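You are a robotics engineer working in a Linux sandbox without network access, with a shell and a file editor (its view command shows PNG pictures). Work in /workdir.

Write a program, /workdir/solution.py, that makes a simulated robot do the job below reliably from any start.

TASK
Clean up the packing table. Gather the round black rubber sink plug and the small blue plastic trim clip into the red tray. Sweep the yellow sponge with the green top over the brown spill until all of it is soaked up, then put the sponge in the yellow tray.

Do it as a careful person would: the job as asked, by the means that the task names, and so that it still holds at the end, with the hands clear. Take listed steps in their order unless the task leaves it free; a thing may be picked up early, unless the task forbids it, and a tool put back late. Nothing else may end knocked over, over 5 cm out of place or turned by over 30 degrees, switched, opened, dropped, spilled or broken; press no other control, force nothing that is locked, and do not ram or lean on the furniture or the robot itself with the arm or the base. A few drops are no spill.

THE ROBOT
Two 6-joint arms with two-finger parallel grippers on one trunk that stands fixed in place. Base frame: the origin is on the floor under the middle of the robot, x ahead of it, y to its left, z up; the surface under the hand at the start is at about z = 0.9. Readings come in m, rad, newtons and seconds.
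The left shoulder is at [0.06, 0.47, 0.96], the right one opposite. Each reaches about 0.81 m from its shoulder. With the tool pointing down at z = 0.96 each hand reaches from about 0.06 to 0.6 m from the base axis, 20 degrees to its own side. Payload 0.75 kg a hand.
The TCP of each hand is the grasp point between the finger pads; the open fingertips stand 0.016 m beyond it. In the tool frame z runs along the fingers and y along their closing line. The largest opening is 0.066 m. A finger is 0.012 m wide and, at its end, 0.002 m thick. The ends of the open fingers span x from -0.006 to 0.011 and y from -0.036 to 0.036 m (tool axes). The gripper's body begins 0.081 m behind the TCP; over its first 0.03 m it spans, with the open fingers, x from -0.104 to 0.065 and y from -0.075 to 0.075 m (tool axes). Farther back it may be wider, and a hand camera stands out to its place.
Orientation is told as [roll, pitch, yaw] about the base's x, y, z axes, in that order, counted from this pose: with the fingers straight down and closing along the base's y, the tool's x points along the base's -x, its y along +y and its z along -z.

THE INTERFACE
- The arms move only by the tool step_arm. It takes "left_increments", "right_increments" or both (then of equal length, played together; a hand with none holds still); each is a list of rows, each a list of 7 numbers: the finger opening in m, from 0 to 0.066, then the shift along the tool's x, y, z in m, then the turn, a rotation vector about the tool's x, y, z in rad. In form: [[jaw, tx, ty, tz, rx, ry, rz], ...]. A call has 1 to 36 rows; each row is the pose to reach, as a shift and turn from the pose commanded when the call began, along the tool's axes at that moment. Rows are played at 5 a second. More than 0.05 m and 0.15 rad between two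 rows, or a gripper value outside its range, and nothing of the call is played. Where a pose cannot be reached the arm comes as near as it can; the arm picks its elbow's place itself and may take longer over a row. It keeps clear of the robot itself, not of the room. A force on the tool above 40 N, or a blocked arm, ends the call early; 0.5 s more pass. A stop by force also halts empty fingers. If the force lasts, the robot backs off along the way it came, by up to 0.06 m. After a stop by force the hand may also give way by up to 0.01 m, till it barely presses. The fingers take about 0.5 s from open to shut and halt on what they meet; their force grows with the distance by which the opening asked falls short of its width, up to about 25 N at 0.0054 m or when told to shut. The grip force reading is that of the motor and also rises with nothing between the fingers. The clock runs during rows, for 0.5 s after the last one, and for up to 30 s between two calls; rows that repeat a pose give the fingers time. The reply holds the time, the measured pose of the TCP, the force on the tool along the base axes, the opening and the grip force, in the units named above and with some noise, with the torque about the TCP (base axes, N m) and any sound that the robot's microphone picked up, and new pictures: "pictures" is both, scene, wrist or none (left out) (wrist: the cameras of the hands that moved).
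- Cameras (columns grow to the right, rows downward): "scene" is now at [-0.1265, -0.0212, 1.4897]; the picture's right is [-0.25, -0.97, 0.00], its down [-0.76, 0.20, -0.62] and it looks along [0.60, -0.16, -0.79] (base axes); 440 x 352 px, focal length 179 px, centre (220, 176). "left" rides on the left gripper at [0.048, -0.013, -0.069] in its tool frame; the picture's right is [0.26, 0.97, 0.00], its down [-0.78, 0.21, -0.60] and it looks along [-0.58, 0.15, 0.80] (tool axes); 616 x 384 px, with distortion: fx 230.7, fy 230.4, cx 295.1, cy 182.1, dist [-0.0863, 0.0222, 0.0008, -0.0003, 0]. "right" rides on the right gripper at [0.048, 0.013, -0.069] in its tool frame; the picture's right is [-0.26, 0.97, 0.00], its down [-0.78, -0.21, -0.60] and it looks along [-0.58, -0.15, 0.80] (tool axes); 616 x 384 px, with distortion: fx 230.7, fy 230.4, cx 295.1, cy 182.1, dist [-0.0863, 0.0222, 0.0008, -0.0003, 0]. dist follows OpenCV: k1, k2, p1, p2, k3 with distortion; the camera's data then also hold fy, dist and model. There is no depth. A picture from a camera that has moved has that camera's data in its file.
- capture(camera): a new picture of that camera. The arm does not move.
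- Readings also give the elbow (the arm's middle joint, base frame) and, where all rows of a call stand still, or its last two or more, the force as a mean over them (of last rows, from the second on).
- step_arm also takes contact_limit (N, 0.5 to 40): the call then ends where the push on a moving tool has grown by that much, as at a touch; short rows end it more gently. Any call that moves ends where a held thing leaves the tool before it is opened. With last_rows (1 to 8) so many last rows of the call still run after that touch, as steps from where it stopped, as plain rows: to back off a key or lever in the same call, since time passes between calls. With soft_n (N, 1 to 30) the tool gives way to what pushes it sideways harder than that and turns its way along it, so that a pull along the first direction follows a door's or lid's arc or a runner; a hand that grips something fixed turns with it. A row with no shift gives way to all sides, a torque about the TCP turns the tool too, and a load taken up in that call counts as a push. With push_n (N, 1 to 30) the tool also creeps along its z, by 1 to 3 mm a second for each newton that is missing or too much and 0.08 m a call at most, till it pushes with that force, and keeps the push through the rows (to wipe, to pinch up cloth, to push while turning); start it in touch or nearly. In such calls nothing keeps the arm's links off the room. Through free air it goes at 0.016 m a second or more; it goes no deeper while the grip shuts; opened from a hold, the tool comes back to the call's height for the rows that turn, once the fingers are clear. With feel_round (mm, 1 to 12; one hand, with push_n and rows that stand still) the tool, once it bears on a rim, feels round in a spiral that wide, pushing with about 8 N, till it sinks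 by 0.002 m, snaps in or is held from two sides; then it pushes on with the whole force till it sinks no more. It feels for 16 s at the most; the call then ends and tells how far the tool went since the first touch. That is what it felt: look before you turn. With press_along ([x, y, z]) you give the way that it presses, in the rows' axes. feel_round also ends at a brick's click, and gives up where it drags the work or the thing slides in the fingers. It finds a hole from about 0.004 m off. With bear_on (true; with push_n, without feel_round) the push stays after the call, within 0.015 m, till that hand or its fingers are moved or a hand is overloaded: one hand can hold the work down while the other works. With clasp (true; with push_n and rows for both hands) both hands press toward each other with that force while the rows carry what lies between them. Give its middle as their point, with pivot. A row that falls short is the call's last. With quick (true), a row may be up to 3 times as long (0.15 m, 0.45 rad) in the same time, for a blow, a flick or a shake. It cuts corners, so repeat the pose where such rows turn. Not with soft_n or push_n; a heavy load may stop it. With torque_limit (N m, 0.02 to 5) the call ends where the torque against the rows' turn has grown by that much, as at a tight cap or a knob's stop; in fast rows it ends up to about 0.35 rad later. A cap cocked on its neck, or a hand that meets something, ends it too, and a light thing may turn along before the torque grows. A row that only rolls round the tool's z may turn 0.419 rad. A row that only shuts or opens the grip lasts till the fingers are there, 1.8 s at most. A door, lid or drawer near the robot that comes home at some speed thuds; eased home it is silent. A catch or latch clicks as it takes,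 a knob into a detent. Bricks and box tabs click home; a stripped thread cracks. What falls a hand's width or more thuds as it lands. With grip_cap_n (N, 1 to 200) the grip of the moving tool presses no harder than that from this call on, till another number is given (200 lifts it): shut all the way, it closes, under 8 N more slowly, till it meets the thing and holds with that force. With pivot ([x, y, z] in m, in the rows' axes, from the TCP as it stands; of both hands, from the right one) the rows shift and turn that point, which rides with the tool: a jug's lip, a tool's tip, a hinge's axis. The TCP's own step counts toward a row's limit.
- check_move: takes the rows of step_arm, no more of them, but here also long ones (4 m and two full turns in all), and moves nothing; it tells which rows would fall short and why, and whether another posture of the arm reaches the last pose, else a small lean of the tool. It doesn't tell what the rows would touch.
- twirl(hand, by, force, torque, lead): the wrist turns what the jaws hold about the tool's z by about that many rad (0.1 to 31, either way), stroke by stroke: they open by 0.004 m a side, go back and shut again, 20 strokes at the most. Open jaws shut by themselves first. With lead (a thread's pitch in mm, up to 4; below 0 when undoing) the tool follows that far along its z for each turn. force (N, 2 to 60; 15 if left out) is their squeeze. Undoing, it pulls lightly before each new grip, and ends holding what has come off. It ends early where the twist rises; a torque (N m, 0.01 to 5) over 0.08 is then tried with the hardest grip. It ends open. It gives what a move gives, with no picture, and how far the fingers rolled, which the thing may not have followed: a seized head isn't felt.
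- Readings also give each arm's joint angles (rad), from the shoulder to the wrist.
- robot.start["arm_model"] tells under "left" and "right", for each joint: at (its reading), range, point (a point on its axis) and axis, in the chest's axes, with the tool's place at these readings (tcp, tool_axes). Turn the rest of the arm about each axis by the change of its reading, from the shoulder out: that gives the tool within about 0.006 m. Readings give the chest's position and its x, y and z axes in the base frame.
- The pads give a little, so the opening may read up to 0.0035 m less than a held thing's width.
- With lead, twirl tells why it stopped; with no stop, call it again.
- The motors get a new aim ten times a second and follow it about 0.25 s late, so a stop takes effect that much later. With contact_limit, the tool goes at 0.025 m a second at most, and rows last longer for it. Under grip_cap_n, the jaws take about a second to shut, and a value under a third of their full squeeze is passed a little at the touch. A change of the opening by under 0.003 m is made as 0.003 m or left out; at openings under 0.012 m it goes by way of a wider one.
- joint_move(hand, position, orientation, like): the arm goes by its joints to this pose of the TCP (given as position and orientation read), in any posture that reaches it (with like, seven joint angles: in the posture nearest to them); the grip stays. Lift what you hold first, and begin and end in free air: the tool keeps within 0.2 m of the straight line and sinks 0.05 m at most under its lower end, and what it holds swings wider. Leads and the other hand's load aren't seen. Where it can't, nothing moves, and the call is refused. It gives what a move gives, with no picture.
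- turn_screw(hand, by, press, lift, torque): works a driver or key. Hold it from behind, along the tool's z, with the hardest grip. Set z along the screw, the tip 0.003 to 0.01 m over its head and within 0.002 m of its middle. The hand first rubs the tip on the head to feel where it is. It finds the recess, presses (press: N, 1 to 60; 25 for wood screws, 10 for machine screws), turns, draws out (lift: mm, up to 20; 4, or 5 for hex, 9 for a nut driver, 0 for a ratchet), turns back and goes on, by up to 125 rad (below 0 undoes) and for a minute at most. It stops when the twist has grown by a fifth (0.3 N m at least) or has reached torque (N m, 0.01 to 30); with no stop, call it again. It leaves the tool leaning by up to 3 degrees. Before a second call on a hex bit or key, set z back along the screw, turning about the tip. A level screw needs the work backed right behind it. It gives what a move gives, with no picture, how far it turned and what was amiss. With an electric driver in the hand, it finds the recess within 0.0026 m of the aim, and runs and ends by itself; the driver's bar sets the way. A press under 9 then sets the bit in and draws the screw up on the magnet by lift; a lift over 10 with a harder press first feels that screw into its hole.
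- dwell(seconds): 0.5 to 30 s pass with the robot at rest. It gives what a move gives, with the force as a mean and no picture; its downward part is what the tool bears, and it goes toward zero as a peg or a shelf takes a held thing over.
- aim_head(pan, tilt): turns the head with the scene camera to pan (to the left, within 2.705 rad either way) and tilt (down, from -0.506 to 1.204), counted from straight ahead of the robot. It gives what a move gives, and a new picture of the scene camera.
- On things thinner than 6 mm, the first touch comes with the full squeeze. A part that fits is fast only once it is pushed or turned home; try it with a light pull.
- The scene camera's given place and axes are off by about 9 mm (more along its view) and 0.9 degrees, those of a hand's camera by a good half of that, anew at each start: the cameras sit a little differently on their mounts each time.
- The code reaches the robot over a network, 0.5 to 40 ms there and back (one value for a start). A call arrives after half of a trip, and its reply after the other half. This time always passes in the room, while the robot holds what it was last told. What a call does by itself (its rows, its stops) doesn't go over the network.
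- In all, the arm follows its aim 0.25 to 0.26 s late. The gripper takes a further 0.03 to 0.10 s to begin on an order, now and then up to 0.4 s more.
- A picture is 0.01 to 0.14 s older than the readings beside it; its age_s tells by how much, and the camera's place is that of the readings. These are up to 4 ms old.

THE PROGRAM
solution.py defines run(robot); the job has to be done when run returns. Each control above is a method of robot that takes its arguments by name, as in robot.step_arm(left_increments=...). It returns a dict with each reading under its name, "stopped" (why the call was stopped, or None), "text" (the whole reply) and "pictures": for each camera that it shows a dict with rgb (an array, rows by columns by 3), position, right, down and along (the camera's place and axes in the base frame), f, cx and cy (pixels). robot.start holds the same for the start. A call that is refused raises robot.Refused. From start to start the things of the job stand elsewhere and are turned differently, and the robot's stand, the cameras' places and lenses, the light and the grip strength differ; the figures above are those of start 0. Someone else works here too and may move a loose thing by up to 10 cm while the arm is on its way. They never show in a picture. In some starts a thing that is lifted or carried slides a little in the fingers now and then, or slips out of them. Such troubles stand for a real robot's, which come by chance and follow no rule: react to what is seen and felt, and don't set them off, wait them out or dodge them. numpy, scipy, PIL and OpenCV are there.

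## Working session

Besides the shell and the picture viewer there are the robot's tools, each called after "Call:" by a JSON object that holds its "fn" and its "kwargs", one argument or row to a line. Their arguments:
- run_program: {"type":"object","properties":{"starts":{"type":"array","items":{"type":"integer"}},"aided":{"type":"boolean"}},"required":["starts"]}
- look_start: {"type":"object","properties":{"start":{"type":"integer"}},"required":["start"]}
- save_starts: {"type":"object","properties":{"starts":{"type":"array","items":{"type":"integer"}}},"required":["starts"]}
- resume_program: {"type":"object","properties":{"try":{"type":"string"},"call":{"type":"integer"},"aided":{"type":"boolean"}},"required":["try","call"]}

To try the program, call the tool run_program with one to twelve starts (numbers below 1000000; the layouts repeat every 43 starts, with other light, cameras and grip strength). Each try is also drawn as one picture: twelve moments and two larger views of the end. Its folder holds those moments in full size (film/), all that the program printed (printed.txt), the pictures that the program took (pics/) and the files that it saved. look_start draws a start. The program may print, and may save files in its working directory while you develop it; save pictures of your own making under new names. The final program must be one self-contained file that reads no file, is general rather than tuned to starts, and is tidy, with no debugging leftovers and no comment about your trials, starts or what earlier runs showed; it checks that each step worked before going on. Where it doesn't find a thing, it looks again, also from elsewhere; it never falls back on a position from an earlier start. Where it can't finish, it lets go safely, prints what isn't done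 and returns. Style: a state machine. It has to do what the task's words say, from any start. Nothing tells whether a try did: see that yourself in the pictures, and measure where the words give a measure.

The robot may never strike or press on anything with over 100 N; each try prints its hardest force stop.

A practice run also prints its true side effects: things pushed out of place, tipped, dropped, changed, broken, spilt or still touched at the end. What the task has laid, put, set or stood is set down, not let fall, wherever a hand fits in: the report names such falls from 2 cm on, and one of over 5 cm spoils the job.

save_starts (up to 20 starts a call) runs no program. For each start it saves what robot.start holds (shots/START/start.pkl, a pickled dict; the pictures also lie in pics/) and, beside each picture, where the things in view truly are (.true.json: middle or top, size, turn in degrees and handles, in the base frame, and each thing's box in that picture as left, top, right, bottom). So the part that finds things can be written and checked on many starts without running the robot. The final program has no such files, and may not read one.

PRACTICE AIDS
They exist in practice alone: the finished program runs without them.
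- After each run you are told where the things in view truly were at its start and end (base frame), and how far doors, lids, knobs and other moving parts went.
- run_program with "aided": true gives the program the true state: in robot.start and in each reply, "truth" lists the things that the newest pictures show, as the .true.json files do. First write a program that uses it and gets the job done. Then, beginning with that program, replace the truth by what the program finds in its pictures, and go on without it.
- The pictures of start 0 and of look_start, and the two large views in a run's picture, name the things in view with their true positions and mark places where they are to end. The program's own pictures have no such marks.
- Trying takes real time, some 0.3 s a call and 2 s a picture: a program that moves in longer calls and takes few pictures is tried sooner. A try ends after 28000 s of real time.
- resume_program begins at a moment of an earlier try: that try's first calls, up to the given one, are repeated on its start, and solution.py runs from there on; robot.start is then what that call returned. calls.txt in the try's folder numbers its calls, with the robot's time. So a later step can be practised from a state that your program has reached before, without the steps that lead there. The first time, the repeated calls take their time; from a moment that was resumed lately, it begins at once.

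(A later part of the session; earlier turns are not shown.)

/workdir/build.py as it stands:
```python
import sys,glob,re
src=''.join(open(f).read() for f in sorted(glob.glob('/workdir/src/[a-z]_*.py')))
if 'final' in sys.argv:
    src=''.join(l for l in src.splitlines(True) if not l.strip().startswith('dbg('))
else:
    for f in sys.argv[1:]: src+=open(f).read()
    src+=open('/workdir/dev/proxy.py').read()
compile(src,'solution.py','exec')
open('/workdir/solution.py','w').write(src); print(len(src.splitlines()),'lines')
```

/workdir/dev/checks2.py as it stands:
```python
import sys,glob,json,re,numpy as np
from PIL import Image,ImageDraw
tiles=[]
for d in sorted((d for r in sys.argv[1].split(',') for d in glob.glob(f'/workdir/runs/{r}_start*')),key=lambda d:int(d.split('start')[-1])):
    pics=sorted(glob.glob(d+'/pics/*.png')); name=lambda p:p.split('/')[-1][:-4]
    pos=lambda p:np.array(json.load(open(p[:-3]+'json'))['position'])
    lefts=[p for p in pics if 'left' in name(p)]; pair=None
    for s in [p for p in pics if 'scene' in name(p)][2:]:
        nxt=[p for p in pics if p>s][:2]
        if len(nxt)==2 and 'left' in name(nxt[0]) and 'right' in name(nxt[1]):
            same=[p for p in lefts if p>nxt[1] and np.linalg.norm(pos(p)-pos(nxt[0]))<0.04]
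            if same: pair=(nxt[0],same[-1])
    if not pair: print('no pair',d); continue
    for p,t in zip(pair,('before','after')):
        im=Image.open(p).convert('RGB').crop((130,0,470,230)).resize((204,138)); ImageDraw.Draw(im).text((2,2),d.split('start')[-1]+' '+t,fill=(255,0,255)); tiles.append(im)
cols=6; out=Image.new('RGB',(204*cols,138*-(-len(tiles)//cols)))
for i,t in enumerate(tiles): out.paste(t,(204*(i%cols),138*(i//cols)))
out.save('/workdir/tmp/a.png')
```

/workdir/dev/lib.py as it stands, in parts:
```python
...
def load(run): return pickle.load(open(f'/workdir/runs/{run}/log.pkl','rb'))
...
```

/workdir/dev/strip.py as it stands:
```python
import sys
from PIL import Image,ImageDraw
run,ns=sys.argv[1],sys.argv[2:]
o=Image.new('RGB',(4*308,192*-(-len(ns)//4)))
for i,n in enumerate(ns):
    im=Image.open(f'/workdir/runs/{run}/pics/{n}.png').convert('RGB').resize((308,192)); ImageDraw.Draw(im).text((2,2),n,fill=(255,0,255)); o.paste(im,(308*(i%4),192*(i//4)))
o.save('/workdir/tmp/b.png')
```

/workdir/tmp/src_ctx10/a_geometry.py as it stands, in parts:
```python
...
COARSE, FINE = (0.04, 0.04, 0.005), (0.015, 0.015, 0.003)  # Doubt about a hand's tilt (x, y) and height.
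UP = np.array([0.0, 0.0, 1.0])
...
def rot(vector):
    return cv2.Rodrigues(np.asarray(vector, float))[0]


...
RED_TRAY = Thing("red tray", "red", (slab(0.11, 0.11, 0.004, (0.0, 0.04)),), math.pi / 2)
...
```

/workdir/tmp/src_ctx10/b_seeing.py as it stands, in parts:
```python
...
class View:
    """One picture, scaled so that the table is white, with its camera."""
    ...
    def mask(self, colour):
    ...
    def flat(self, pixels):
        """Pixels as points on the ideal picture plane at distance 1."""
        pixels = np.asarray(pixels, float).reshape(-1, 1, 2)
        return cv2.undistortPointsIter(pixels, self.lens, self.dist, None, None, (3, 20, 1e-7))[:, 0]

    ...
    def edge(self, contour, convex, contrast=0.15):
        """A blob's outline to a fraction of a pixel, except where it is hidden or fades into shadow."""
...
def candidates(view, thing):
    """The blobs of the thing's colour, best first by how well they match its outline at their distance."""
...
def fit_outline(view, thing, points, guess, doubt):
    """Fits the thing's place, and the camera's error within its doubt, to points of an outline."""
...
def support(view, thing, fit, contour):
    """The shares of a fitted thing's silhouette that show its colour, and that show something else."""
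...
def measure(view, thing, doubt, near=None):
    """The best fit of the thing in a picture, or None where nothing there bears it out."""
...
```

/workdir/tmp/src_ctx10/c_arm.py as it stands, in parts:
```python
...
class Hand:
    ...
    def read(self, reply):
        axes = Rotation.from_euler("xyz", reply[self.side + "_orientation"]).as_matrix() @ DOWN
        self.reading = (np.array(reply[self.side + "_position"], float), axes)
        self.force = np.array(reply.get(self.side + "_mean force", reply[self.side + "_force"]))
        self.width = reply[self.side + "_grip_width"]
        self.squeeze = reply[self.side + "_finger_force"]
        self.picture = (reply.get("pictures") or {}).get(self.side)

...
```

Call:
{"fn": "run_program", "kwargs": {
  "starts": [392,393,394,395,396,397,398,399,400,401,402,403]
}}

```text
start 392: the program ran to its end; ended at 258 s after 147 calls; force stops 0; side effects: none; picture: runs/071_start392/film.png
truly, at the start (base frame, m): trim clip middle [0.381, 0.169, 0.909], turned -91.0 degrees; parts tray middle [0.427, 0.074, 0.92], turned -103.0 degrees; sink plug middle [0.463, 0.301, 0.91], turned -143.0 degrees; sponge middle [0.302, -0.181, 0.916]; parts tray middle [0.505, -0.204, 0.915], turned -43.0 degrees; brake pad box middle [0.38, -0.4, 0.937], turned -86.0 degrees
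truly, at the end (base frame, m): trim clip middle [0.428, 0.107, 0.913], turned -109.0 degrees; parts tray middle [0.427, 0.077, 0.92], turned -103.0 degrees; sink plug middle [0.436, 0.058, 0.914], turned -179.0 degrees; sponge middle [0.504, -0.206, 0.92]; parts tray middle [0.505, -0.204, 0.915], turned -43.0 degrees; fuel filter box middle [0.38, -0.58, 0.97], turned -98.0 degrees; brake pad box middle [0.38, -0.4, 0.937], turned -86.0 degrees; parts tray middle [0.37, -0.8, 0.93], turned -90.0 degrees
truly, parts that move: top packing table drawer slides from 0 (shut) to 336 (open) mm: 0 at the start, 0 to 0 on the way, 0 at the end; scanner clear key slides from 0 (shut) to 4 (open) mm: -0 at the start, -0 to -0 on the way, -0 at the end; second packing table drawer slides from 0 (shut) to 336 (open) mm: 0 at the start, 0 to 0 on the way, 0 at the end
SET_DOWN_PART: the red tray is not where it was
SET_DOWN_PART: the red tray is not where it was
The job is done.

start 393: the program ran to its end; ended at 314 s after 181 calls; force stops 0; side effects: none; picture: runs/071_start393/film.png
truly, at the start (base frame, m): trim clip middle [0.384, 0.262, 0.909], turned 12.0 degrees; parts tray middle [0.349, 0.16, 0.92], turned 175.0 degrees; sink plug middle [0.578, 0.256, 0.91], turned -68.0 degrees; sponge middle [0.388, -0.161, 0.916]; parts tray middle [0.596, -0.08, 0.915], turned -93.0 degrees; brake pad box middle [0.38, -0.35, 0.937], turned -86.0 degrees
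truly, at the end (base frame, m): trim clip middle [0.328, 0.165, 0.913], turned -3.0 degrees; parts tray middle [0.35, 0.165, 0.92], turned 176.0 degrees; sink plug middle [0.366, 0.146, 0.914], turned -85.0 degrees; sponge middle [0.596, -0.077, 0.92]; parts tray middle [0.596, -0.08, 0.915], turned -93.0 degrees; fuel filter box middle [0.38, -0.53, 0.97], turned -98.0 degrees; brake pad box middle [0.38, -0.35, 0.937], turned -86.0 degrees; parts tray middle [0.37, -0.75, 0.93], turned -90.0 degrees
truly, parts that move: top packing table drawer slides from 0 (shut) to 336 (open) mm: 0 at the start, 0 to 0 on the way, 0 at the end; second packing table drawer slides from 0 (shut) to 336 (open) mm: 0 at the start, 0 to 0 on the way, 0 at the end
PICK_PART: the sink plug is not where it was
The job is done.

start 394: the program ran to its end; ended at 271 s after 148 calls; force stops 0; side effects: none; picture: runs/071_start394/film.png
truly, at the start (base frame, m): trim clip middle [0.378, 0.203, 0.909], turned 28.0 degrees; parts tray middle [0.472, 0.055, 0.92], turned 0.0 degrees; sink plug middle [0.526, 0.167, 0.91], turned -20.0 degrees; sponge middle [0.349, -0.264, 0.916]; parts tray middle [0.597, -0.155, 0.915], turned 10.0 degrees; brake pad box middle [0.38, -0.45, 0.937], turned -86.0 degrees
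truly, at the end (base frame, m): trim clip middle [0.448, 0.064, 0.913], turned -7.0 degrees; parts tray middle [0.473, 0.06, 0.92], turned -5.0 degrees; sink plug middle [0.497, 0.036, 0.914], turned 13.0 degrees; sponge middle [0.595, -0.155, 0.92]; parts tray middle [0.597, -0.155, 0.915], turned 10.0 degrees; brake pad box middle [0.38, -0.45, 0.937], turned -86.0 degrees; fuel filter box middle [0.38, -0.63, 0.97], turned -98.0 degrees
truly, parts that move: top packing table drawer slides from 0 (shut) to 336 (open) mm: 0 at the start, 0 to 0 on the way, 0 at the end; second packing table drawer slides from 0 (shut) to 336 (open) mm: 0 at the start, 0 to 0 on the way, 0 at the end
PICK_PART: the sink plug is not where it was
The job is done.

start 395: the program ran to its end; ended at 309 s after 184 calls; force stops 0; side effects: none; picture: runs/071_start395/film.png
truly, at the start (base frame, m): trim clip middle [0.497, 0.209, 0.909], turned 7.0 degrees; parts tray middle [0.476, 0.081, 0.92], turned -38.0 degrees; sink plug middle [0.665, 0.185, 0.91], turned 162.0 degrees; sponge middle [0.413, -0.248, 0.916]; parts tray middle [0.596, -0.099, 0.915], turned -81.0 degrees; brake pad box middle [0.43, -0.4, 0.937], turned -86.0 degrees
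truly, at the end (base frame, m): trim clip middle [0.464, 0.101, 0.908], turned 133.0 degrees; parts tray middle [0.478, 0.078, 0.92], turned -37.0 degrees; sink plug middle [0.484, 0.063, 0.914], turned 108.0 degrees; sponge middle [0.596, -0.1, 0.92]; parts tray middle [0.596, -0.099, 0.915], turned -81.0 degrees; fuel filter box middle [0.43, -0.58, 0.97], turned -98.0 degrees; brake pad box middle [0.43, -0.4, 0.937], turned -86.0 degrees; parts tray middle [0.42, -0.8, 0.93], turned -90.0 degrees
truly, parts that move: top packing table drawer slides from 0 (shut) to 336 (open) mm: 0 at the start, 0 to 0 on the way, 0 at the end; second packing table drawer slides from 0 (shut) to 336 (open) mm: 0 at the start, 0 to 0 on the way, 0 at the end; scanner clear key slides from 0 (shut) to 4 (open) mm: -0 at the start, -0 to -0 on the way, -0 at the end
SET_DOWN_PART: the trim clip slipped out of the fingers
The job is done.

start 396: the program ran to its end; ended at 257 s after 141 calls; force stops 0; side effects: none; picture: runs/071_start396/film.png
truly, at the start (base frame, m): trim clip middle [0.403, 0.127, 0.909], turned -127.0 degrees; parts tray middle [0.508, 0.049, 0.92], turned -53.0 degrees; sink plug middle [0.615, 0.261, 0.91], turned -48.0 degrees; sponge middle [0.496, -0.244, 0.916]; parts tray middle [0.637, -0.189, 0.915], turned 48.0 degrees; brake pad box middle [0.48, -0.45, 0.937], turned -86.0 degrees
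truly, at the end (base frame, m): trim clip middle [0.508, 0.046, 0.912], turned -52.0 degrees; parts tray middle [0.515, 0.041, 0.92], turned -54.0 degrees; sink plug middle [0.549, 0.036, 0.914], turned -39.0 degrees; sponge middle [0.636, -0.193, 0.92]; parts tray middle [0.637, -0.189, 0.915], turned 47.0 degrees; brake pad box middle [0.48, -0.45, 0.937], turned -86.0 degrees; fuel filter box middle [0.48, -0.63, 0.97], turned -98.0 degrees
truly, parts that move: top packing table drawer slides from 0 (shut) to 336 (open) mm: 0 at the start, 0 to 0 on the way, 0 at the end; scanner clear key slides from 0 (shut) to 4 (open) mm: -0 at the start, -0 to -0 on the way, -0 at the end; second packing table drawer slides from 0 (shut) to 336 (open) mm: 0 at the start, 0 to 0 on the way, 0 at the end
The job is done.

start 397: the program ran to its end; ended at 294 s after 182 calls; force stops 0; side effects: none; picture: runs/071_start397/film.png
truly, at the start (base frame, m): trim clip middle [0.368, 0.325, 0.909], turned -165.0 degrees; parts tray middle [0.449, 0.218, 0.92], turned 36.0 degrees; sink plug middle [0.631, 0.24, 0.91], turned -68.0 degrees; sponge middle [0.409, -0.198, 0.916]; parts tray middle [0.568, -0.135, 0.915], turned -38.0 degrees; brake pad box middle [0.43, -0.35, 0.937], turned -86.0 degrees
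truly, at the end (base frame, m): trim clip middle [0.443, 0.222, 0.913], turned 125.0 degrees; parts tray middle [0.452, 0.216, 0.92], turned 35.0 degrees; sink plug middle [0.483, 0.209, 0.914], turned -57.0 degrees; sponge middle [0.569, -0.138, 0.92]; parts tray middle [0.568, -0.135, 0.915], turned -38.0 degrees; fuel filter box middle [0.43, -0.53, 0.97], turned -98.0 degrees; brake pad box middle [0.43, -0.35, 0.937], turned -86.0 degrees; parts tray middle [0.42, -0.75, 0.93], turned -90.0 degrees
truly, parts that move: top packing table drawer slides from 0 (shut) to 336 (open) mm: 0 at the start, 0 to 0 on the way, 0 at the end; second packing table drawer slides from 0 (shut) to 336 (open) mm: 0 at the start, 0 to 0 on the way, 0 at the end; scanner clear key slides from 0 (shut) to 4 (open) mm: -0 at the start, -0 to -0 on the way, -0 at the end
The job is done.

start 398: the program ran to its end; ended at 254 s after 144 calls; force stops 0; side effects: none; picture: runs/071_start398/film.png
truly, at the start (base frame, m): trim clip middle [0.481, 0.203, 0.909], turned 24.0 degrees; parts tray middle [0.45, 0.096, 0.92], turned 90.0 degrees; sink plug middle [0.66, 0.209, 0.91], turned -61.0 degrees; sponge middle [0.403, -0.212, 0.916]; parts tray middle [0.553, -0.172, 0.915], turned -75.0 degrees; brake pad box middle [0.43, -0.4, 0.937], turned -86.0 degrees
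truly, at the end (base frame, m): trim clip middle [0.441, 0.104, 0.913], turned -49.0 degrees; parts tray middle [0.45, 0.095, 0.92], turned 90.0 degrees; sink plug middle [0.475, 0.072, 0.914], turned -84.0 degrees; sponge middle [0.553, -0.172, 0.92]; parts tray middle [0.553, -0.172, 0.915], turned -75.0 degrees; fuel filter box middle [0.43, -0.58, 0.97], turned -98.0 degrees; brake pad box middle [0.43, -0.4, 0.937], turned -86.0 degrees; parts tray middle [0.42, -0.8, 0.93], turned -90.0 degrees
truly, parts that move: top packing table drawer slides from 0 (shut) to 336 (open) mm: 0 at the start, 0 to 0 on the way, 0 at the end; second packing table drawer slides from 0 (shut) to 336 (open) mm: 0 at the start, 0 to 0 on the way, 0 at the end
The job is done.

start 399: the program ran to its end; ended at 259 s after 143 calls; force stops 0; side effects: none; picture: runs/071_start399/film.png
truly, at the start (base frame, m): trim clip middle [0.318, 0.247, 0.909], turned 75.0 degrees; parts tray middle [0.392, 0.039, 0.92], turned 125.0 degrees; sink plug middle [0.571, 0.037, 0.91], turned -6.0 degrees; sponge middle [0.368, -0.282, 0.916]; parts tray middle [0.597, -0.106, 0.915], turned 66.0 degrees; brake pad box middle [0.38, -0.45, 0.937], turned -86.0 degrees
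truly, at the end (base frame, m): trim clip middle [0.381, 0.059, 0.913], turned 127.0 degrees; parts tray middle [0.398, 0.048, 0.92], turned 126.0 degrees; sink plug middle [0.419, 0.042, 0.914], turned 41.0 degrees; sponge middle [0.602, -0.103, 0.92]; parts tray middle [0.597, -0.106, 0.915], turned 66.0 degrees; brake pad box middle [0.38, -0.45, 0.937], turned -86.0 degrees; fuel filter box middle [0.38, -0.63, 0.97], turned -98.0 degrees
truly, parts that move: top packing table drawer slides from 0 (shut) to 336 (open) mm: 0 at the start, 0 to 0 on the way, 0 at the end; second packing table drawer slides from 0 (shut) to 336 (open) mm: 0 at the start, 0 to 0 on the way, 0 at the end
The job is done.

start 400: the program ran to its end; ended at 265 s after 148 calls; force stops 0; side effects: none; picture: runs/071_start400/film.png
truly, at the start (base frame, m): trim clip middle [0.262, 0.181, 0.909], turned -55.0 degrees; parts tray middle [0.382, 0.145, 0.92], turned 92.0 degrees; sink plug middle [0.51, 0.198, 0.91], turned -119.0 degrees; sponge middle [0.424, -0.292, 0.916]; parts tray middle [0.666, -0.196, 0.915], turned -8.0 degrees; brake pad box middle [0.38, -0.45, 0.937], turned -86.0 degrees
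truly, at the end (base frame, m): trim clip middle [0.369, 0.157, 0.913], turned -84.0 degrees; parts tray middle [0.376, 0.146, 0.92], turned 93.0 degrees; sink plug middle [0.392, 0.123, 0.914], turned -133.0 degrees; sponge middle [0.667, -0.195, 0.92]; parts tray middle [0.666, -0.196, 0.915], turned -8.0 degrees; brake pad box middle [0.38, -0.45, 0.937], turned -86.0 degrees; fuel filter box middle [0.38, -0.63, 0.97], turned -98.0 degrees
truly, parts that move: top packing table drawer slides from 0 (shut) to 336 (open) mm: 0 at the start, 0 to 0 on the way, 0 at the end; scanner clear key slides from 0 (shut) to 4 (open) mm: -0 at the start, -0 to -0 on the way, -0 at the end; second packing table drawer slides from 0 (shut) to 336 (open) mm: 0 at the start, 0 to 0 on the way, 0 at the end
The job is done.

start 401: the program ran to its end; ended at 272 s after 149 calls; force stops 0; side effects: none; picture: runs/071_start401/film.png
truly, at the start (base frame, m): trim clip middle [0.48, 0.131, 0.909], turned 108.0 degrees; parts tray middle [0.445, 0.023, 0.92], turned 80.0 degrees; sink plug middle [0.572, 0.09, 0.91], turned -57.0 degrees; sponge middle [0.426, -0.33, 0.916]; parts tray middle [0.646, -0.164, 0.915], turned 27.0 degrees; brake pad box middle [0.43, -0.5, 0.937], turned -86.0 degrees
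truly, at the end (base frame, m): trim clip middle [0.43, 0.03, 0.913], turned 179.0 degrees; parts tray middle [0.449, 0.024, 0.92], turned 80.0 degrees; sink plug middle [0.463, 0.01, 0.914], turned -31.0 degrees; sponge middle [0.649, -0.162, 0.92]; parts tray middle [0.646, -0.164, 0.915], turned 27.0 degrees; brake pad box middle [0.43, -0.5, 0.937], turned -86.0 degrees; fuel filter box middle [0.43, -0.68, 0.97], turned -98.0 degrees
truly, parts that move: top packing table drawer slides from 0 (shut) to 336 (open) mm: 0 at the start, 0 to 0 on the way, 0 at the end; second packing table drawer slides from 0 (shut) to 336 (open) mm: 0 at the start, 0 to 0 on the way, 0 at the end
The job is done.

start 402: the program ran to its end; ended at 309 s after 172 calls; force stops 0; side effects: none; picture: runs/071_start402/film.png
truly, at the start (base frame, m): trim clip middle [0.352, 0.018, 0.909], turned -74.0 degrees; parts tray middle [0.465, 0.015, 0.92], turned 74.0 degrees; sink plug middle [0.545, 0.186, 0.91], turned 14.0 degrees; sponge middle [0.41, -0.262, 0.916]; parts tray middle [0.603, -0.182, 0.915], turned 117.0 degrees; brake pad box middle [0.38, -0.45, 0.937], turned -86.0 degrees
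truly, at the end (base frame, m): trim clip middle [0.456, 0.031, 0.912], turned -4.0 degrees; parts tray middle [0.471, 0.018, 0.92], turned 74.0 degrees; sink plug middle [0.483, -0.003, 0.914], turned -18.0 degrees; sponge middle [0.601, -0.182, 0.92]; parts tray middle [0.603, -0.182, 0.915], turned 117.0 degrees; brake pad box middle [0.38, -0.45, 0.937], turned -86.0 degrees; fuel filter box middle [0.38, -0.63, 0.97], turned -98.0 degrees
truly, parts that move: top packing table drawer slides from 0 (shut) to 336 (open) mm: 0 at the start, 0 to 0 on the way, 0 at the end; second packing table drawer slides from 0 (shut) to 336 (open) mm: 0 at the start, 0 to 0 on the way, 0 at the end
PICK_PART: the trim clip is not where it was
SET_DOWN_PART: the trim clip slipped out of the fingers
The job is done.

start 403: the program ran to its end; ended at 277 s after 156 calls; force stops 0; side effects: none; picture: runs/071_start403/film.png
truly, at the start (base frame, m): trim clip middle [0.493, 0.186, 0.909], turned 124.0 degrees; parts tray middle [0.378, 0.027, 0.92], turned 19.0 degrees; sink plug middle [0.563, 0.264, 0.91], turned -112.0 degrees; sponge middle [0.345, -0.261, 0.916]; parts tray middle [0.617, -0.16, 0.915], turned 160.0 degrees; brake pad box middle [0.38, -0.45, 0.937], turned -86.0 degrees
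truly, at the end (base frame, m): trim clip middle [0.386, 0.006, 0.913], turned 128.0 degrees; parts tray middle [0.376, 0.024, 0.92], turned 18.0 degrees; sink plug middle [0.37, 0.038, 0.914], turned -158.0 degrees; sponge middle [0.615, -0.159, 0.92]; parts tray middle [0.617, -0.16, 0.915], turned 160.0 degrees; brake pad box middle [0.38, -0.45, 0.937], turned -86.0 degrees; fuel filter box middle [0.38, -0.63, 0.97], turned -98.0 degrees
truly, parts that move: top packing table drawer slides from 0 (shut) to 336 (open) mm: 0 at the start, 0 to 0 on the way, 0 at the end; second packing table drawer slides from 0 (shut) to 336 (open) mm: 0 at the start, 0 to 0 on the way, 0 at the end
The job is done.
```

```bash
cd /workdir; python3 dev/checks2.py 071; python3 dev/trays.py 071; python3 - <<'E'
from PIL import Image
a=Image.open('/workdir/tmp/a.png'); b=Image.open('/workdir/tmp/b.png')
o=Image.new('RGB',(max(a.width,b.width),a.height+b.height)); o.paste(a,(0,0)); o.paste(b,(0,a.height)); o.save('/workdir/tmp/c.png')
E
ls runs/071_start392/pics | grep png | head -30 | tr '\n' ' '; head -50 runs/071_start392/calls.txt | cut -c1-140
```

```text
000_left.png 000_right.png 000_scene.png 001_left.png 002_right.png 004_scene.png 005_left.png 006_left.png 008_left.png 009_left.png 022_left.png 044_left.png 045_left.png 046_left.png 048_left.png 049_left.png 051_left.png 064_left.png 066_left.png 067_left.png 068_left.png 084_left.png 087_right.png 088_right.png 089_left.png 094_scene.png 095_left.png 098_right.png 099_right.png 100_right.png 1 4.0 s step_arm
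2 8.0 s step_arm
3 9.1 s aim_head
4 13.5 s step_arm
5 16.9 s step_arm
6 18.8 s step_arm
7 20.4 s step_arm
8 21.2 s step_arm
9 22.4 s step_arm
10 23.5 s step_arm
11 24.6 s step_arm
12 25.7 s step_arm
13 26.8 s step_arm
14 27.9 s step_arm
15 28.9 s step_arm
16 31.2 s step_arm
17 32.1 s step_arm
18 35.6 s step_arm
19 39.9 s step_arm
20 40.8 s step_arm
21 41.9 s step_arm
22 43.0 s step_arm
23 44.2 s step_arm
24 45.3 s step_arm
25 46.4 s step_arm
26 47.5 s step_arm
27 48.6 s step_arm
28 49.7 s step_arm
29 50.9 s step_arm
30 52.0 s step_arm
31 52.9 s step_arm
32 55.0 s step_arm
33 56.5 s step_arm
34 57.5 s step_arm
35 59.4 s step_arm
36 60.9 s step_arm
37 63.9 s step_arm
38 66.6 s step_arm
39 70.2 s step_arm
40 72.1 s step_arm
41 74.4 s step_arm
42 75.5 s step_arm
43 76.6 s step_arm
44 77.7 s step_arm
45 78.8 s step_arm
46 79.9 s step_arm
47 81.0 s step_arm
48 82.0 s step_arm
49 84.3 s step_arm
50 85.2 s step_arm
```

View /workdir/tmp/c.png

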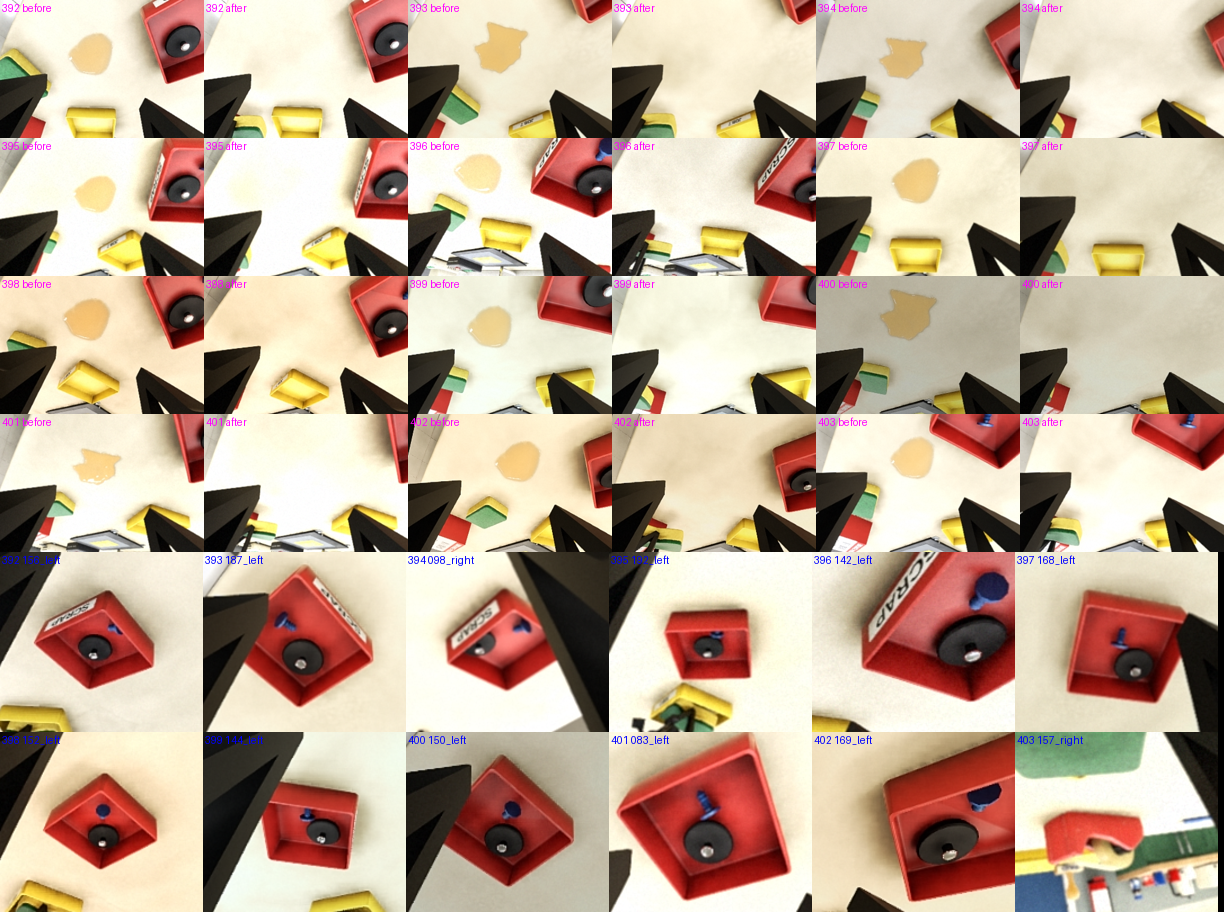

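```bash
cd /workdir; python3 dev/strip.py 071_start392 022_left 044_left 045_left 046_left 064_left 066_left 067_left 068_left; python3 - <<'E'
from PIL import Image
Image.open('/workdir/tmp/b.png').save('/workdir/tmp/c.png')
E
```

```text
(no output)
```

View /workdir/tmp/c.png

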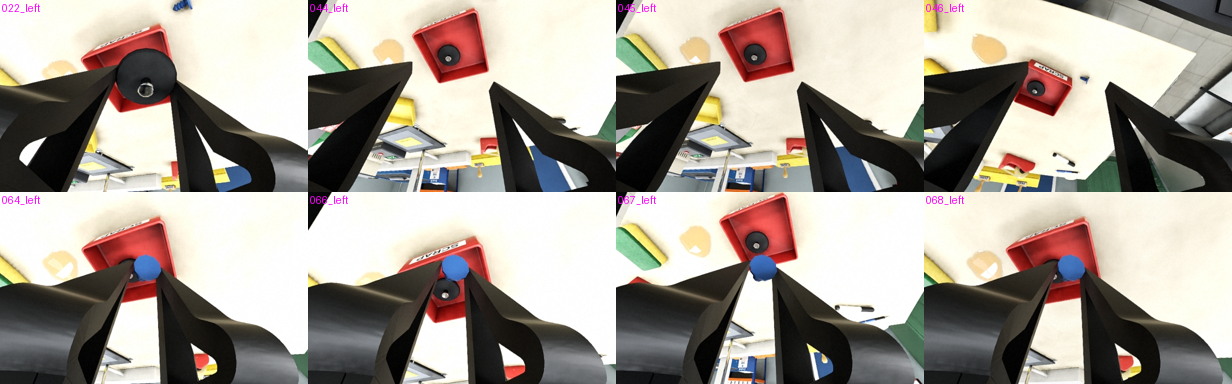

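```bash
cd /workdir; python3 build.py
```

```text
1585 lines
```

Call:
{"fn": "run_program", "kwargs": {
  "starts": [392],
  "aided": true
}}

```text
start 392: the program ran to its end; ended at 254 s after 147 calls; force stops 0; side effects: none; picture: runs/072_start392/film.png
truly, at the start (base frame, m): trim clip middle [0.381, 0.169, 0.909], turned -91.0 degrees; parts tray middle [0.427, 0.074, 0.92], turned -103.0 degrees; sink plug middle [0.463, 0.301, 0.91], turned -143.0 degrees; sponge middle [0.302, -0.181, 0.916]; parts tray middle [0.505, -0.204, 0.915], turned -43.0 degrees; brake pad box middle [0.38, -0.4, 0.937], turned -86.0 degrees
truly, at the end (base frame, m): trim clip middle [0.409, 0.088, 0.913], turned -20.0 degrees; parts tray middle [0.428, 0.077, 0.92], turned -103.0 degrees; sink plug middle [0.438, 0.058, 0.914], turned -179.0 degrees; sponge middle [0.505, -0.207, 0.92]; parts tray middle [0.505, -0.204, 0.915], turned -43.0 degrees; fuel filter box middle [0.38, -0.58, 0.97], turned -98.0 degrees; brake pad box middle [0.38, -0.4, 0.937], turned -86.0 degrees; parts tray middle [0.37, -0.8, 0.93], turned -90.0 degrees
truly, parts that move: top packing table drawer slides from 0 (shut) to 336 (open) mm: 0 at the start, 0 to 0 on the way, 0 at the end; scanner clear key slides from 0 (shut) to 4 (open) mm: -0 at the start, -0 to -0 on the way, -0 at the end; second packing table drawer slides from 0 (shut) to 336 (open) mm: 0 at the start, 0 to 0 on the way, 0 at the end
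The job is done.
```

```bash
cd /workdir; cp tmp/final_v2.py solution.py; d=$(ls -d runs/*_start392 | tail -1); echo $d; grep -n -E "STATE|red tray|SETBACK" $d/trace.txt | head -50 | cut -c1-170
```

```text
runs/072_start392
3:STATE SURVEY
9:    head {'red tray': array([0.4257, 0.0809, 1.3963]), 'brake pad box': array([ 0.3779, -0.407 ,  1.5708]), 'yellow tray': array([ 0.5058, -0.2017,  0.8727]), 'sponge':
10:STATE FIND_PART
14:    fit red tray [0.4338 0.0728 1.3298] err [ 1.6 -2. ] 0.0044 match 0.94 misfit 0.26 shown 0.97 belied 0.03
15:    see red tray  [0.4338 0.0728 1.3298] twist [ 1.6 -2.   0. ] rise 0.0044
25:STATE PICK_PART
45:STATE SET_DOWN_PART
47:    fit red tray [0.4285 0.0736 1.3317] err [1.5 1.4] 0.0015 match 0.28 misfit 0.35 shown 0.84 belied 0.09
48:    see red tray  [0.4285 0.0736 1.3317] twist [ 2.8 -0.2 -0. ] rise 0.0043
65:STATE FIND_PART
67:    fit red tray [0.4341 0.0764 2.9089] err [ 0.1 -1.7] 0.0015 match 0.95 misfit 0.50 shown 0.90 belied 0.01
68:    see red tray  [0.4341 0.0764 2.9089] twist [ 2.9 -1.9  0. ] rise 0.0058
70:STATE FIND_PART
72:    fit red tray [0.436  0.0768 1.3353] err [ 0.2 -0.5] 0.0004 match 0.94 misfit 0.59 shown 0.91 belied 0.01
73:    see red tray  [0.436  0.0768 1.3353] twist [ 3.1 -2.5  0. ] rise 0.0062
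79:STATE PICK_PART
99:STATE SET_DOWN_PART
101:    fit red tray [0.4287 0.0756 1.3457] err [1.  2.4] 0.0044 match 0.54 misfit 0.85 shown 0.67 belied 0.10
102:    see red tray  [0.4287 0.0756 1.3457] twist [ 3.2  0.  -0. ] rise 0.0049
117:STATE FIND_PART
119:    fit red tray [0.4344 0.0776 1.3319] err [-0.7 -1.9] 0.0003 match 0.94 misfit 0.49 shown 0.88 belied 0.03
120:    see red tray  [0.4344 0.0776 1.3319] twist [ 2.5 -1.8  0. ] rise 0.0052
122:STATE FIND_TRAY
136:STATE MAP_SPILL
142:    fit red tray [0.4319 0.0719 1.3504] err [-1.3 -1.6] -0.0019 match 0.65 misfit 0.30 shown 0.85 belied 0.03
143:    see red tray  [0.4319 0.0719 1.3504] twist [-0.4 -1.7  0. ] rise 0.0020
147:    fit red tray [0.4499 0.0756 2.8259] err [-0.   0.3] 0.0006 match 0.97 misfit 0.20 shown 0.91 belied 0.02
148:    see red tray  [0.4499 0.0756 2.8259] twist [ 2.4  0.1 -0. ] rise 0.0042
150:STATE FIND_SPONGE
157:STATE PICK_SPONGE
220:STATE WIPE
240:STATE CHECK_SPILL
245:    fit red tray [0.4316 0.0732 1.3455] err [ 0.5 -0.1] -0.0012 match 0.59 misfit 0.20 shown 0.86 belied 0.03
246:    see red tray  [0.4316 0.0732 1.3455] twist [ 0.1 -1.8  0. ] rise 0.0008
249:STATE STOW_SPONGE
276:STATE SEAT_SPONGE
280:STATE LEAVE_SPONGE
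303:STATE FIND_SPONGE
311:STATE WITHDRAW
```

```bash
cd /workdir; ls dev; grep -n "calibrate left" runs/072_start392/trace.txt | tail -2; sed -n 79,102p runs/072_start392/trace.txt | cut -c1-200 | grep -E "see|fit"; cat runs/071_start392/pics/064_left.json
```

```text
audit.py
base0.py
base1.py
checks.py
checks2.py
core.py
d1.py
d10.py
d11.py
d12.py
d13.py
d2.py
d3.py
d4.py
d5.py
d6.py
d7.py
d8.py
d9.py
ed.py
exp10.py
exp11.py
exp12.py
exp13.py
exp14.py
exp15.py
exp16.py
exp17.py
exp18.py
exp19.py
exp20.py
exp21.py
exp22.py
exp23.py
exp24.py
exp3.py
exp4.py
exp5.py
exp6.py
exp7.py
exp8.py
exp9.py
explib.py
heads.py
inject.py
kin.py
lev.py
lib.py
lint.py
lv.py
mk11.py
pics.py
proxy.py
sag.py
seat.py
setdown.py
side.py
sp1.py
sp2.py
spilldata.py
stow.py
strip.py
sum.py
t1.py
t2.py
tab11.py
tips.py
trays.py
truth.py
vis1.py
wiped.py
16:    calibrate left 4 [-0.0023  0.0027  0.0051] 0.0004
21:    calibrate left 5 [-0.0023  0.0027  0.0055] 0.0004
    fit trim clip [ 0.3833  0.1671 10.9953] err [-0.3  0.1] -0.0018 match 0.98 misfit 0.30 shown 0.97 belied 0.03
    see trim clip  [ 0.3833  0.1671 10.9953] twist [ 2.1 -2.4  0. ] rise 0.0014
    fit trim clip [ 0.3824  0.1668 11.0001] err [0.2 0. ] -0.0009 match 0.96 misfit 0.25 shown 0.98 belied 0.02
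    see trim clip  [ 0.3824  0.1668 11.0001] twist [ 2.2 -2.4  0. ] rise 0.0005
    fit red tray [0.4287 0.0756 1.3457] err [1.  2.4] 0.0044 match 0.54 misfit 0.85 shown 0.67 belied 0.10
    see red tray  [0.4287 0.0756 1.3457] twist [ 3.2  0.  -0. ] rise 0.0049
{"position": [0.3638, 0.1448, 1.0785], "right": [0.518, 0.8522, -0.0726], "down": [0.6888, -0.3654, 0.6261], "along": [0.5071, -0.3744, -0.7764], "f": 230.7, "cx": 295.1, "cy": 182.1, "fy": 230.4, "dist": [-0.0863, 0.0222, 0.0008, -0.0003, 0], "model": "radial", "age_s": 0.027}
```

```bash
cd /workdir; cat > dev/f392.py <<'E'
import json,numpy as np,glob,math
from PIL import Image
np.set_printoptions(precision=4,suppress=True)
def dbg(*a): print(*a)
exec(''.join(open(f).read() for f in sorted(glob.glob('/workdir/src/[ab]_*.py'))))
p=json.load(open('/workdir/runs/071_start392/pics/064_left.json')); p['rgb']=np.asarray(Image.open('/workdir/runs/071_start392/pics/064_left.png').convert('RGB'))
v=View(p)
cam=np.array([[0.26,0.97,0],[-0.78,0.21,-0.60],[-0.58,0.15,0.80]]).T
axes=v.axes@np.linalg.inv(cam); position=v.position-axes@[0.048,-0.013,-0.069]
twist=rot(np.radians([2.2,-2.4,0])); mount=np.array([-0.0023,0.0027,0.0055])
v.pivot=position+UP*0.0005; v.position=v.pivot+twist@(v.position-position+axes@mount); v.axes=twist@v.axes
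near=np.array([0.436,0.0768,1.3353])
for b in candidates(v,RED_TRAY)[:4]: print(b.place,b.match,len(b.contour))
f=measure(v,RED_TRAY,FINE,near); print(f and f.place)
im=p['rgb'].copy(); im[v.mask('red')]=(255,0,255)
for b in candidates(v,RED_TRAY)[:2]:
    for u,w in v.edge(b.contour,True): im[int(round(w)),int(round(u))]=(0,255,0)
Image.fromarray(im).crop((130,20,400,240)).resize((810,660),0).save('/workdir/tmp/c.png')
E
python3 dev/f392.py
```

```text
[0.4119 0.0875 0.    ] 0.542798174510795 502
[0.4704 0.0565 0.5236] 0.22364458575068447 270
    fit red tray [ 0.4079  0.0819 -0.2319] err [-0.2  0.8] 0.0038 match 0.54 misfit 0.44 shown 0.48 belied 0.38
[ 0.4079  0.0819 -0.2319]
```

View /workdir/tmp/c.png

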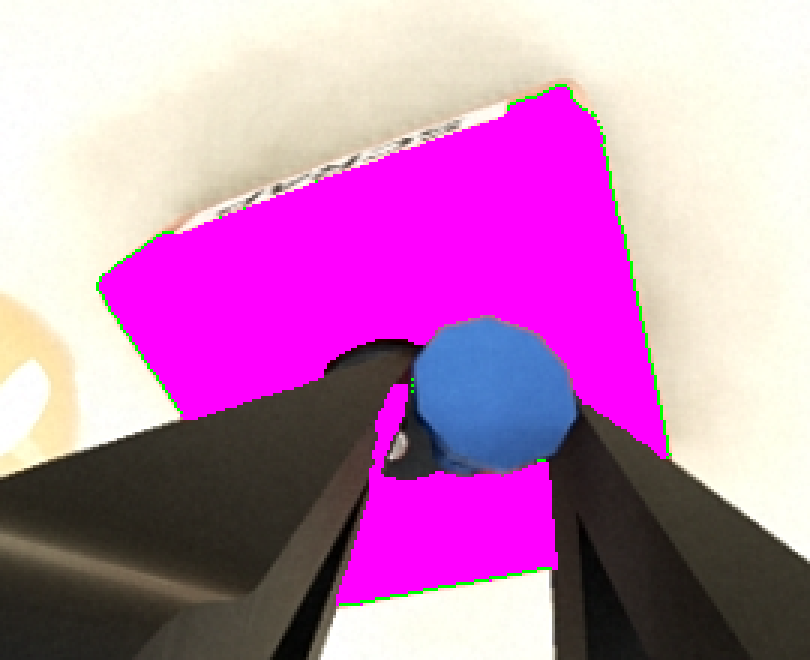

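```bash
cd /workdir; cat > dev/redstat.py <<'E'
import glob,re,numpy as np
rows=[]
for f in sorted(glob.glob('/workdir/runs/0[4-7]*_start*/trace.txt')):
    state=None; last=None; fit=None; part=None
    for l in open(f):
        m=re.match(r'STATE (\w+)',l)
        if m: state=m[1]
        m=re.match(r'\s+see (sink plug|trim clip)',l)
        if m: part=m[1]
        m=re.match(r'\s+fit red tray \[(.*?)\] err \[(.*?)\] (\S+) match (\S+) misfit (\S+) shown (\S+) belied (\S+)',l)
        if m: fit=m
        m=re.match(r'\s+see red tray\s+\[(.*?)\]',l)
        if m:
            p=np.array(m[1].split(),float)
            if state=='SET_DOWN_PART' and last is not None:
                rows.append((np.linalg.norm((p-last)[:2])*1000,f.split('/')[-2],part,*[float(fit[k]) for k in (4,5,6,7)],fit[2]))
            last=p
d=np.array([r[0] for r in rows]); print(len(d),np.percentile(d,[50,75,90,95,99,100]).round(1))
for r in sorted(rows,reverse=True)[:16]: print('%.1f'%r[0],*r[1:])
b=np.array([r[6] for r in rows]); print('belied',np.percentile(b,[50,75,90,95,99,100]))
for r in sorted(rows,key=lambda r:-r[6])[:10]: print('%.1f'%r[0],*r[1:])
E
python3 dev/redstat.py; cat dev/proxy.py; cat dev/audit.py | head -40
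```

```text
304 [ 4.3  6.7  9.2 11.2 15.4 17. ]
17.0 065_start355 sink plug 0.41 0.1 0.98 0.01 0.2 0.2
16.8 056_start226 sink plug 0.39 0.1 0.59 0.02 0.1 0. 
16.1 057_start231 sink plug 0.4 0.39 0.53 0.02 1.7 1.6
15.4 050_start22 sink plug 0.42 0.11 0.62 0.02 -0.1 -0.3
14.4 068_start369 sink plug 0.37 0.62 0.98 0.02 2.2 3.4
14.1 043_start22 sink plug 0.39 0.82 0.59 0.04 1.7 1.7
13.9 046_start18 sink plug 0.43 0.4 0.75 0.01 2.1 2.1
13.6 066_start360 sink plug 0.34 0.4 0.95 0.05 1.4 1.3
13.6 057_start237 sink plug 0.39 0.53 0.59 0.03 1.4 1.5
12.6 056_start227 sink plug 0.39 0.39 0.63 0.02 1.5 0.6
12.1 043_start25 sink plug 0.39 0.91 0.51 0.03 2.1 3.1
11.8 057_start258 sink plug 0.48 0.13 0.46 0.02 0. 0.
11.8 064_start340 sink plug 0.44 0.12 0.54 0.09 0.5 0.1
11.7 070_start388 sink plug 0.48 0.44 0.98 0.02 0.6 1.2
11.4 059_start258 sink plug 0.49 0.13 0.47 0.02 0. 0.
11.3 066_start365 trim clip 0.59 0.52 0.68 0.08 0.  2.3
belied [0.03   0.06   0.09   0.1085 0.1697 0.19  ]
7.9 070_start380 sink plug 0.44 0.15 0.81 0.19 -0.1 -0. 
9.4 068_start368 sink plug 0.36 0.12 0.81 0.18  0.1 -0.6
9.2 070_start383 sink plug 0.44 0.12 0.83 0.17 0.4 0.1
2.0 070_start385 sink plug 0.26 0.06 0.8 0.17 -0.  -0.1
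10.0 062_start243 sink plug 0.44 0.08 0.59 0.16 -0.2  0.1
2.3 068_start376 sink plug 0.35 0.25 0.83 0.16 -0.5  0.1
2.4 064_start336 trim clip 0.59 0.28 0.64 0.15 -0.1  0.7
7.0 068_start371 sink plug 0.46 0.11 0.86 0.14 0.2 0.3
8.3 064_start337 sink plug 0.45 0.14 0.49 0.13 0. 0.
2.6 065_start349 trim clip 0.79 0.41 0.62 0.13 0.6 0.7


import pickle as _pk
np.set_printoptions(precision=4,suppress=True,linewidth=220)
_trace=[]
def dbg(*a): _trace.append(' '.join(str(x) for x in a))
class Proxy:
    def __init__(s,robot): s._r=robot; s.start=robot.start; s.Refused=robot.Refused; s.log=[('start',{},dict(robot.start))]
    def __getattr__(s,n):
        f=getattr(s._r,n)
        def g(**k):
            r=f(**k); s.log.append((n,k,dict(r)))
            side='left' if 'left_increments' in k else 'right' if 'right_increments' in k else None
            if side:
                ex={a:b for a,b in k.items() if 'incr' not in a}
                short=[r[a] for a in r if 'out of reach' in a or 'sound' in a or 'hear' in a]
                dbg(f"  #{len(s.log)-1} {side[0]} t={r['t']:.1f} n={len(k[side+'_increments'])} p={r[side+'_position']} o={r[side+'_orientation']} F={r.get(side+'_mean force',r[side+'_force'])} w={r[side+'_grip_width']} ff={r[side+'_finger_force']} {'pic' if ex.pop('pictures',0) else ''} {ex or ''} {r['stopped'] or ''} {short or ''}")
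            else: dbg(f"  #{len(s.log)-1} {n} {k}")
            return r
        return g
    def dump(s):
        _pk.dump(s.log,open('log.pkl','wb')); open('trace.txt','w').write('\n'.join(_trace)+'\n')
_main=run
def run(robot):
    p=Proxy(robot)
    try: _main(p)
    finally: p.dump()
import glob,re,sys,collections,numpy as np
acc=collections.defaultdict(list); rej=collections.defaultdict(list)
for f in sorted(g for r in sys.argv[1:] for g in glob.glob(f'/workdir/runs/{r}_*/trace.txt')):
    L=open(f).read().splitlines(); st=''
    for i,l in enumerate(L):
        if l.startswith('STATE'): st=l[6:]
        m=re.search(r'fit ([a-z ]+) \[(.*?)\].*match ([\d.]+) misfit ([\d.]+) shown ([\d.]+) belied ([\d.]+)',l)
        if not m: continue
        nxt=L[i+1].strip() if i+1<len(L) else ''
        ok=nxt.startswith(('see','lie')) or (nxt.startswith('sponge top') and nxt.endswith('True'))
        (acc if ok else rej)[(m[1],st)].append((f.split('/')[3],*map(float,m.groups()[2:])))
for k in sorted(set(acc)|set(rej)):
    a=np.array([x[1:] for x in acc[k]]).reshape(-1,4)
    s='%-12s %-14s ok %3d'%(*k,len(a))
    if len(a): s+=' match>=%.2f misfit<=%.2f shown>=%.2f belied<=%.2f'%(a[:,0].min(),a[:,1].max(),a[:,2].min(),a[:,3].max())
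    print(s,'| refused',len(rej[k]), [(x[0][4:].replace('start',''),)+x[1:] for x in rej[k][:3]] if k[1] not in('MAP_SPILL','CHECK_SPILL') else '')
```

```bash
cd /workdir; python3 dev/audit.py 064 065 066 068 070 | cut -c1-230; du -sh runs; df -h /workdir | tail -1; ls runs/*/log.pkl | wc -l; cat >> dev/f392.py <<'E'
b=candidates(v,RED_TRAY)[0]; edge=v.edge(b.contour,True)
for g in [b.place+[0,0,t] for t in (0,.52,1.05)]+[near]:
    f=fit_outline(v,RED_TRAY,v.flat(edge),g,FINE); print(f.place,f.error,round(f.misfit,2),np.round(support(v,RED_TRAY,f,b.contour),2))
edge=np.vstack([v.edge(b.contour,True) for b in candidates(v,RED_TRAY)[:2]])
print('both')
for g in [b.place+[0,0,t] for t in (0,.52,1.05)]+[near]:
    f=fit_outline(v,RED_TRAY,v.flat(edge),g,FINE); print(f.place,f.error,round(f.misfit,2),np.round(support(v,RED_TRAY,f,b.contour),2))
E
python3 dev/f392.py
```

```text
red tray     CHECK_SPILL    ok  33 match>=0.34 misfit<=0.44 shown>=0.29 belied<=0.08 | refused 17 
red tray     FIND_PART      ok 265 match>=0.76 misfit<=0.69 shown>=0.81 belied<=0.08 | refused 0 []
red tray     MAP_SPILL      ok  91 match>=0.16 misfit<=0.45 shown>=0.26 belied<=0.13 | refused 18 
red tray     SET_DOWN_PART  ok 122 match>=0.17 misfit<=0.65 shown>=0.28 belied<=0.19 | refused 2 [('332', 0.31, 0.13, 0.24, 0.02), ('332', 0.31, 0.12, 0.24, 0.02)]
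sink plug    FIND_PART      ok  77 match>=0.88 misfit<=0.48 shown>=0.84 belied<=0.13 | refused 0 []
sink plug    PICK_PART      ok 140 match>=0.29 misfit<=0.91 shown>=0.41 belied<=0.14 | refused 0 []
sponge       FIND_SPONGE    ok 281 match>=0.84 misfit<=0.39 shown>=0.97 belied<=0.03 | refused 14 [('357', 0.26, 0.5, 0.29, 0.7), ('357', 0.26, 0.55, 0.51, 0.48), ('357', 0.26, 0.68, 0.53, 0.46)]
sponge       FREE_SPONGE    ok  18 match>=0.56 misfit<=0.24 shown>=0.74 belied<=0.02 | refused 0 []
sponge       LEAVE_SPONGE   ok 210 match>=0.22 misfit<=0.74 shown>=0.42 belied<=0.29 | refused 4 [('346', 0.15, 0.15, 0.0, 0.0), ('357', 0.24, 11.46, 0.65, 0.33), ('357', 0.24, 1.72, 0.95, 0.05)]
sponge       PICK_SPONGE    ok 717 match>=0.55 misfit<=0.50 shown>=0.85 belied<=0.09 | refused 0 []
sponge       SEAT_SPONGE    ok  56 match>=0.22 misfit<=0.33 shown>=0.42 belied<=0.27 | refused 2 [('346', 0.15, 0.15, 0.0, 0.0), ('368', 0.27, 0.35, 0.35, 0.65)]
trim clip    FIND_PART      ok  73 match>=0.57 misfit<=1.23 shown>=0.59 belied<=0.38 | refused 0 []
trim clip    PICK_PART      ok 135 match>=0.61 misfit<=0.90 shown>=0.55 belied<=0.20 | refused 0 []
yellow tray  FIND_PART      ok   3 match>=0.90 misfit<=0.31 shown>=0.60 belied<=0.00 | refused 0 []
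yellow tray  FIND_SPONGE    ok  39 match>=0.55 misfit<=0.59 shown>=0.46 belied<=0.40 | refused 22 [('332', 0.55, 0.2, 0.51, 0.45), ('333', 0.67, 0.35, 0.55, 0.42), ('334', 0.83, 0.21, 0.56, 0.42)]
yellow tray  FIND_TRAY      ok 199 match>=0.50 misfit<=0.77 shown>=0.47 belied<=0.40 | refused 12 [('352', 0.71, 0.34, 0.54, 0.45), ('352', 0.7, 0.45, 0.53, 0.46), ('352', 0.71, 0.46, 0.53, 0.45)]
yellow tray  STOW_SPONGE    ok 146 match>=0.37 misfit<=0.84 shown>=0.36 belied<=0.18 | refused 6 [('335', 0.48, 3.08, 0.71, 0.27), ('347', 0.61, 1.03, 0.81, 0.18), ('349', 0.58, 2.42, 0.49, 0.48)]
19G	runs
/dev/vda        252G   21G   61G  25% /
323
[0.4119 0.0875 0.    ] 0.542798174510795 502
[0.4704 0.0565 0.5236] 0.22364458575068447 270
    fit red tray [ 0.4079  0.0819 -0.2319] err [-0.2  0.8] 0.0038 match 0.54 misfit 0.44 shown 0.48 belied 0.38
[ 0.4079  0.0819 -0.2319]
[ 0.4079  0.0819 -0.2319] [-0.0029  0.0139  0.0038] 0.44 [0.48 0.38]
[ 0.4311  0.0762 -0.2437] [0.0038 0.0382 0.0033] 0.46 [0.65 0.12]
[0.4311 0.0762 1.3271] [0.0038 0.0382 0.0033] 0.46 [0.65 0.12]
[0.4311 0.0762 1.3271] [0.0038 0.0382 0.0033] 0.46 [0.65 0.12]
both
[ 0.4338  0.0753 -0.2472] [-0.0051  0.0114  0.0033] 0.53 [0.65 0.12]
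[0.4162 0.0789 0.6419] [ 0.0057  0.006  -0.0024] 11.94 [0.5  0.33]
[0.4338 0.0753 1.3236] [-0.0051  0.0114  0.0033] 0.53 [0.65 0.12]
[0.4338 0.0753 1.3236] [-0.0051  0.0114  0.0033] 0.53 [0.65 0.12]
```

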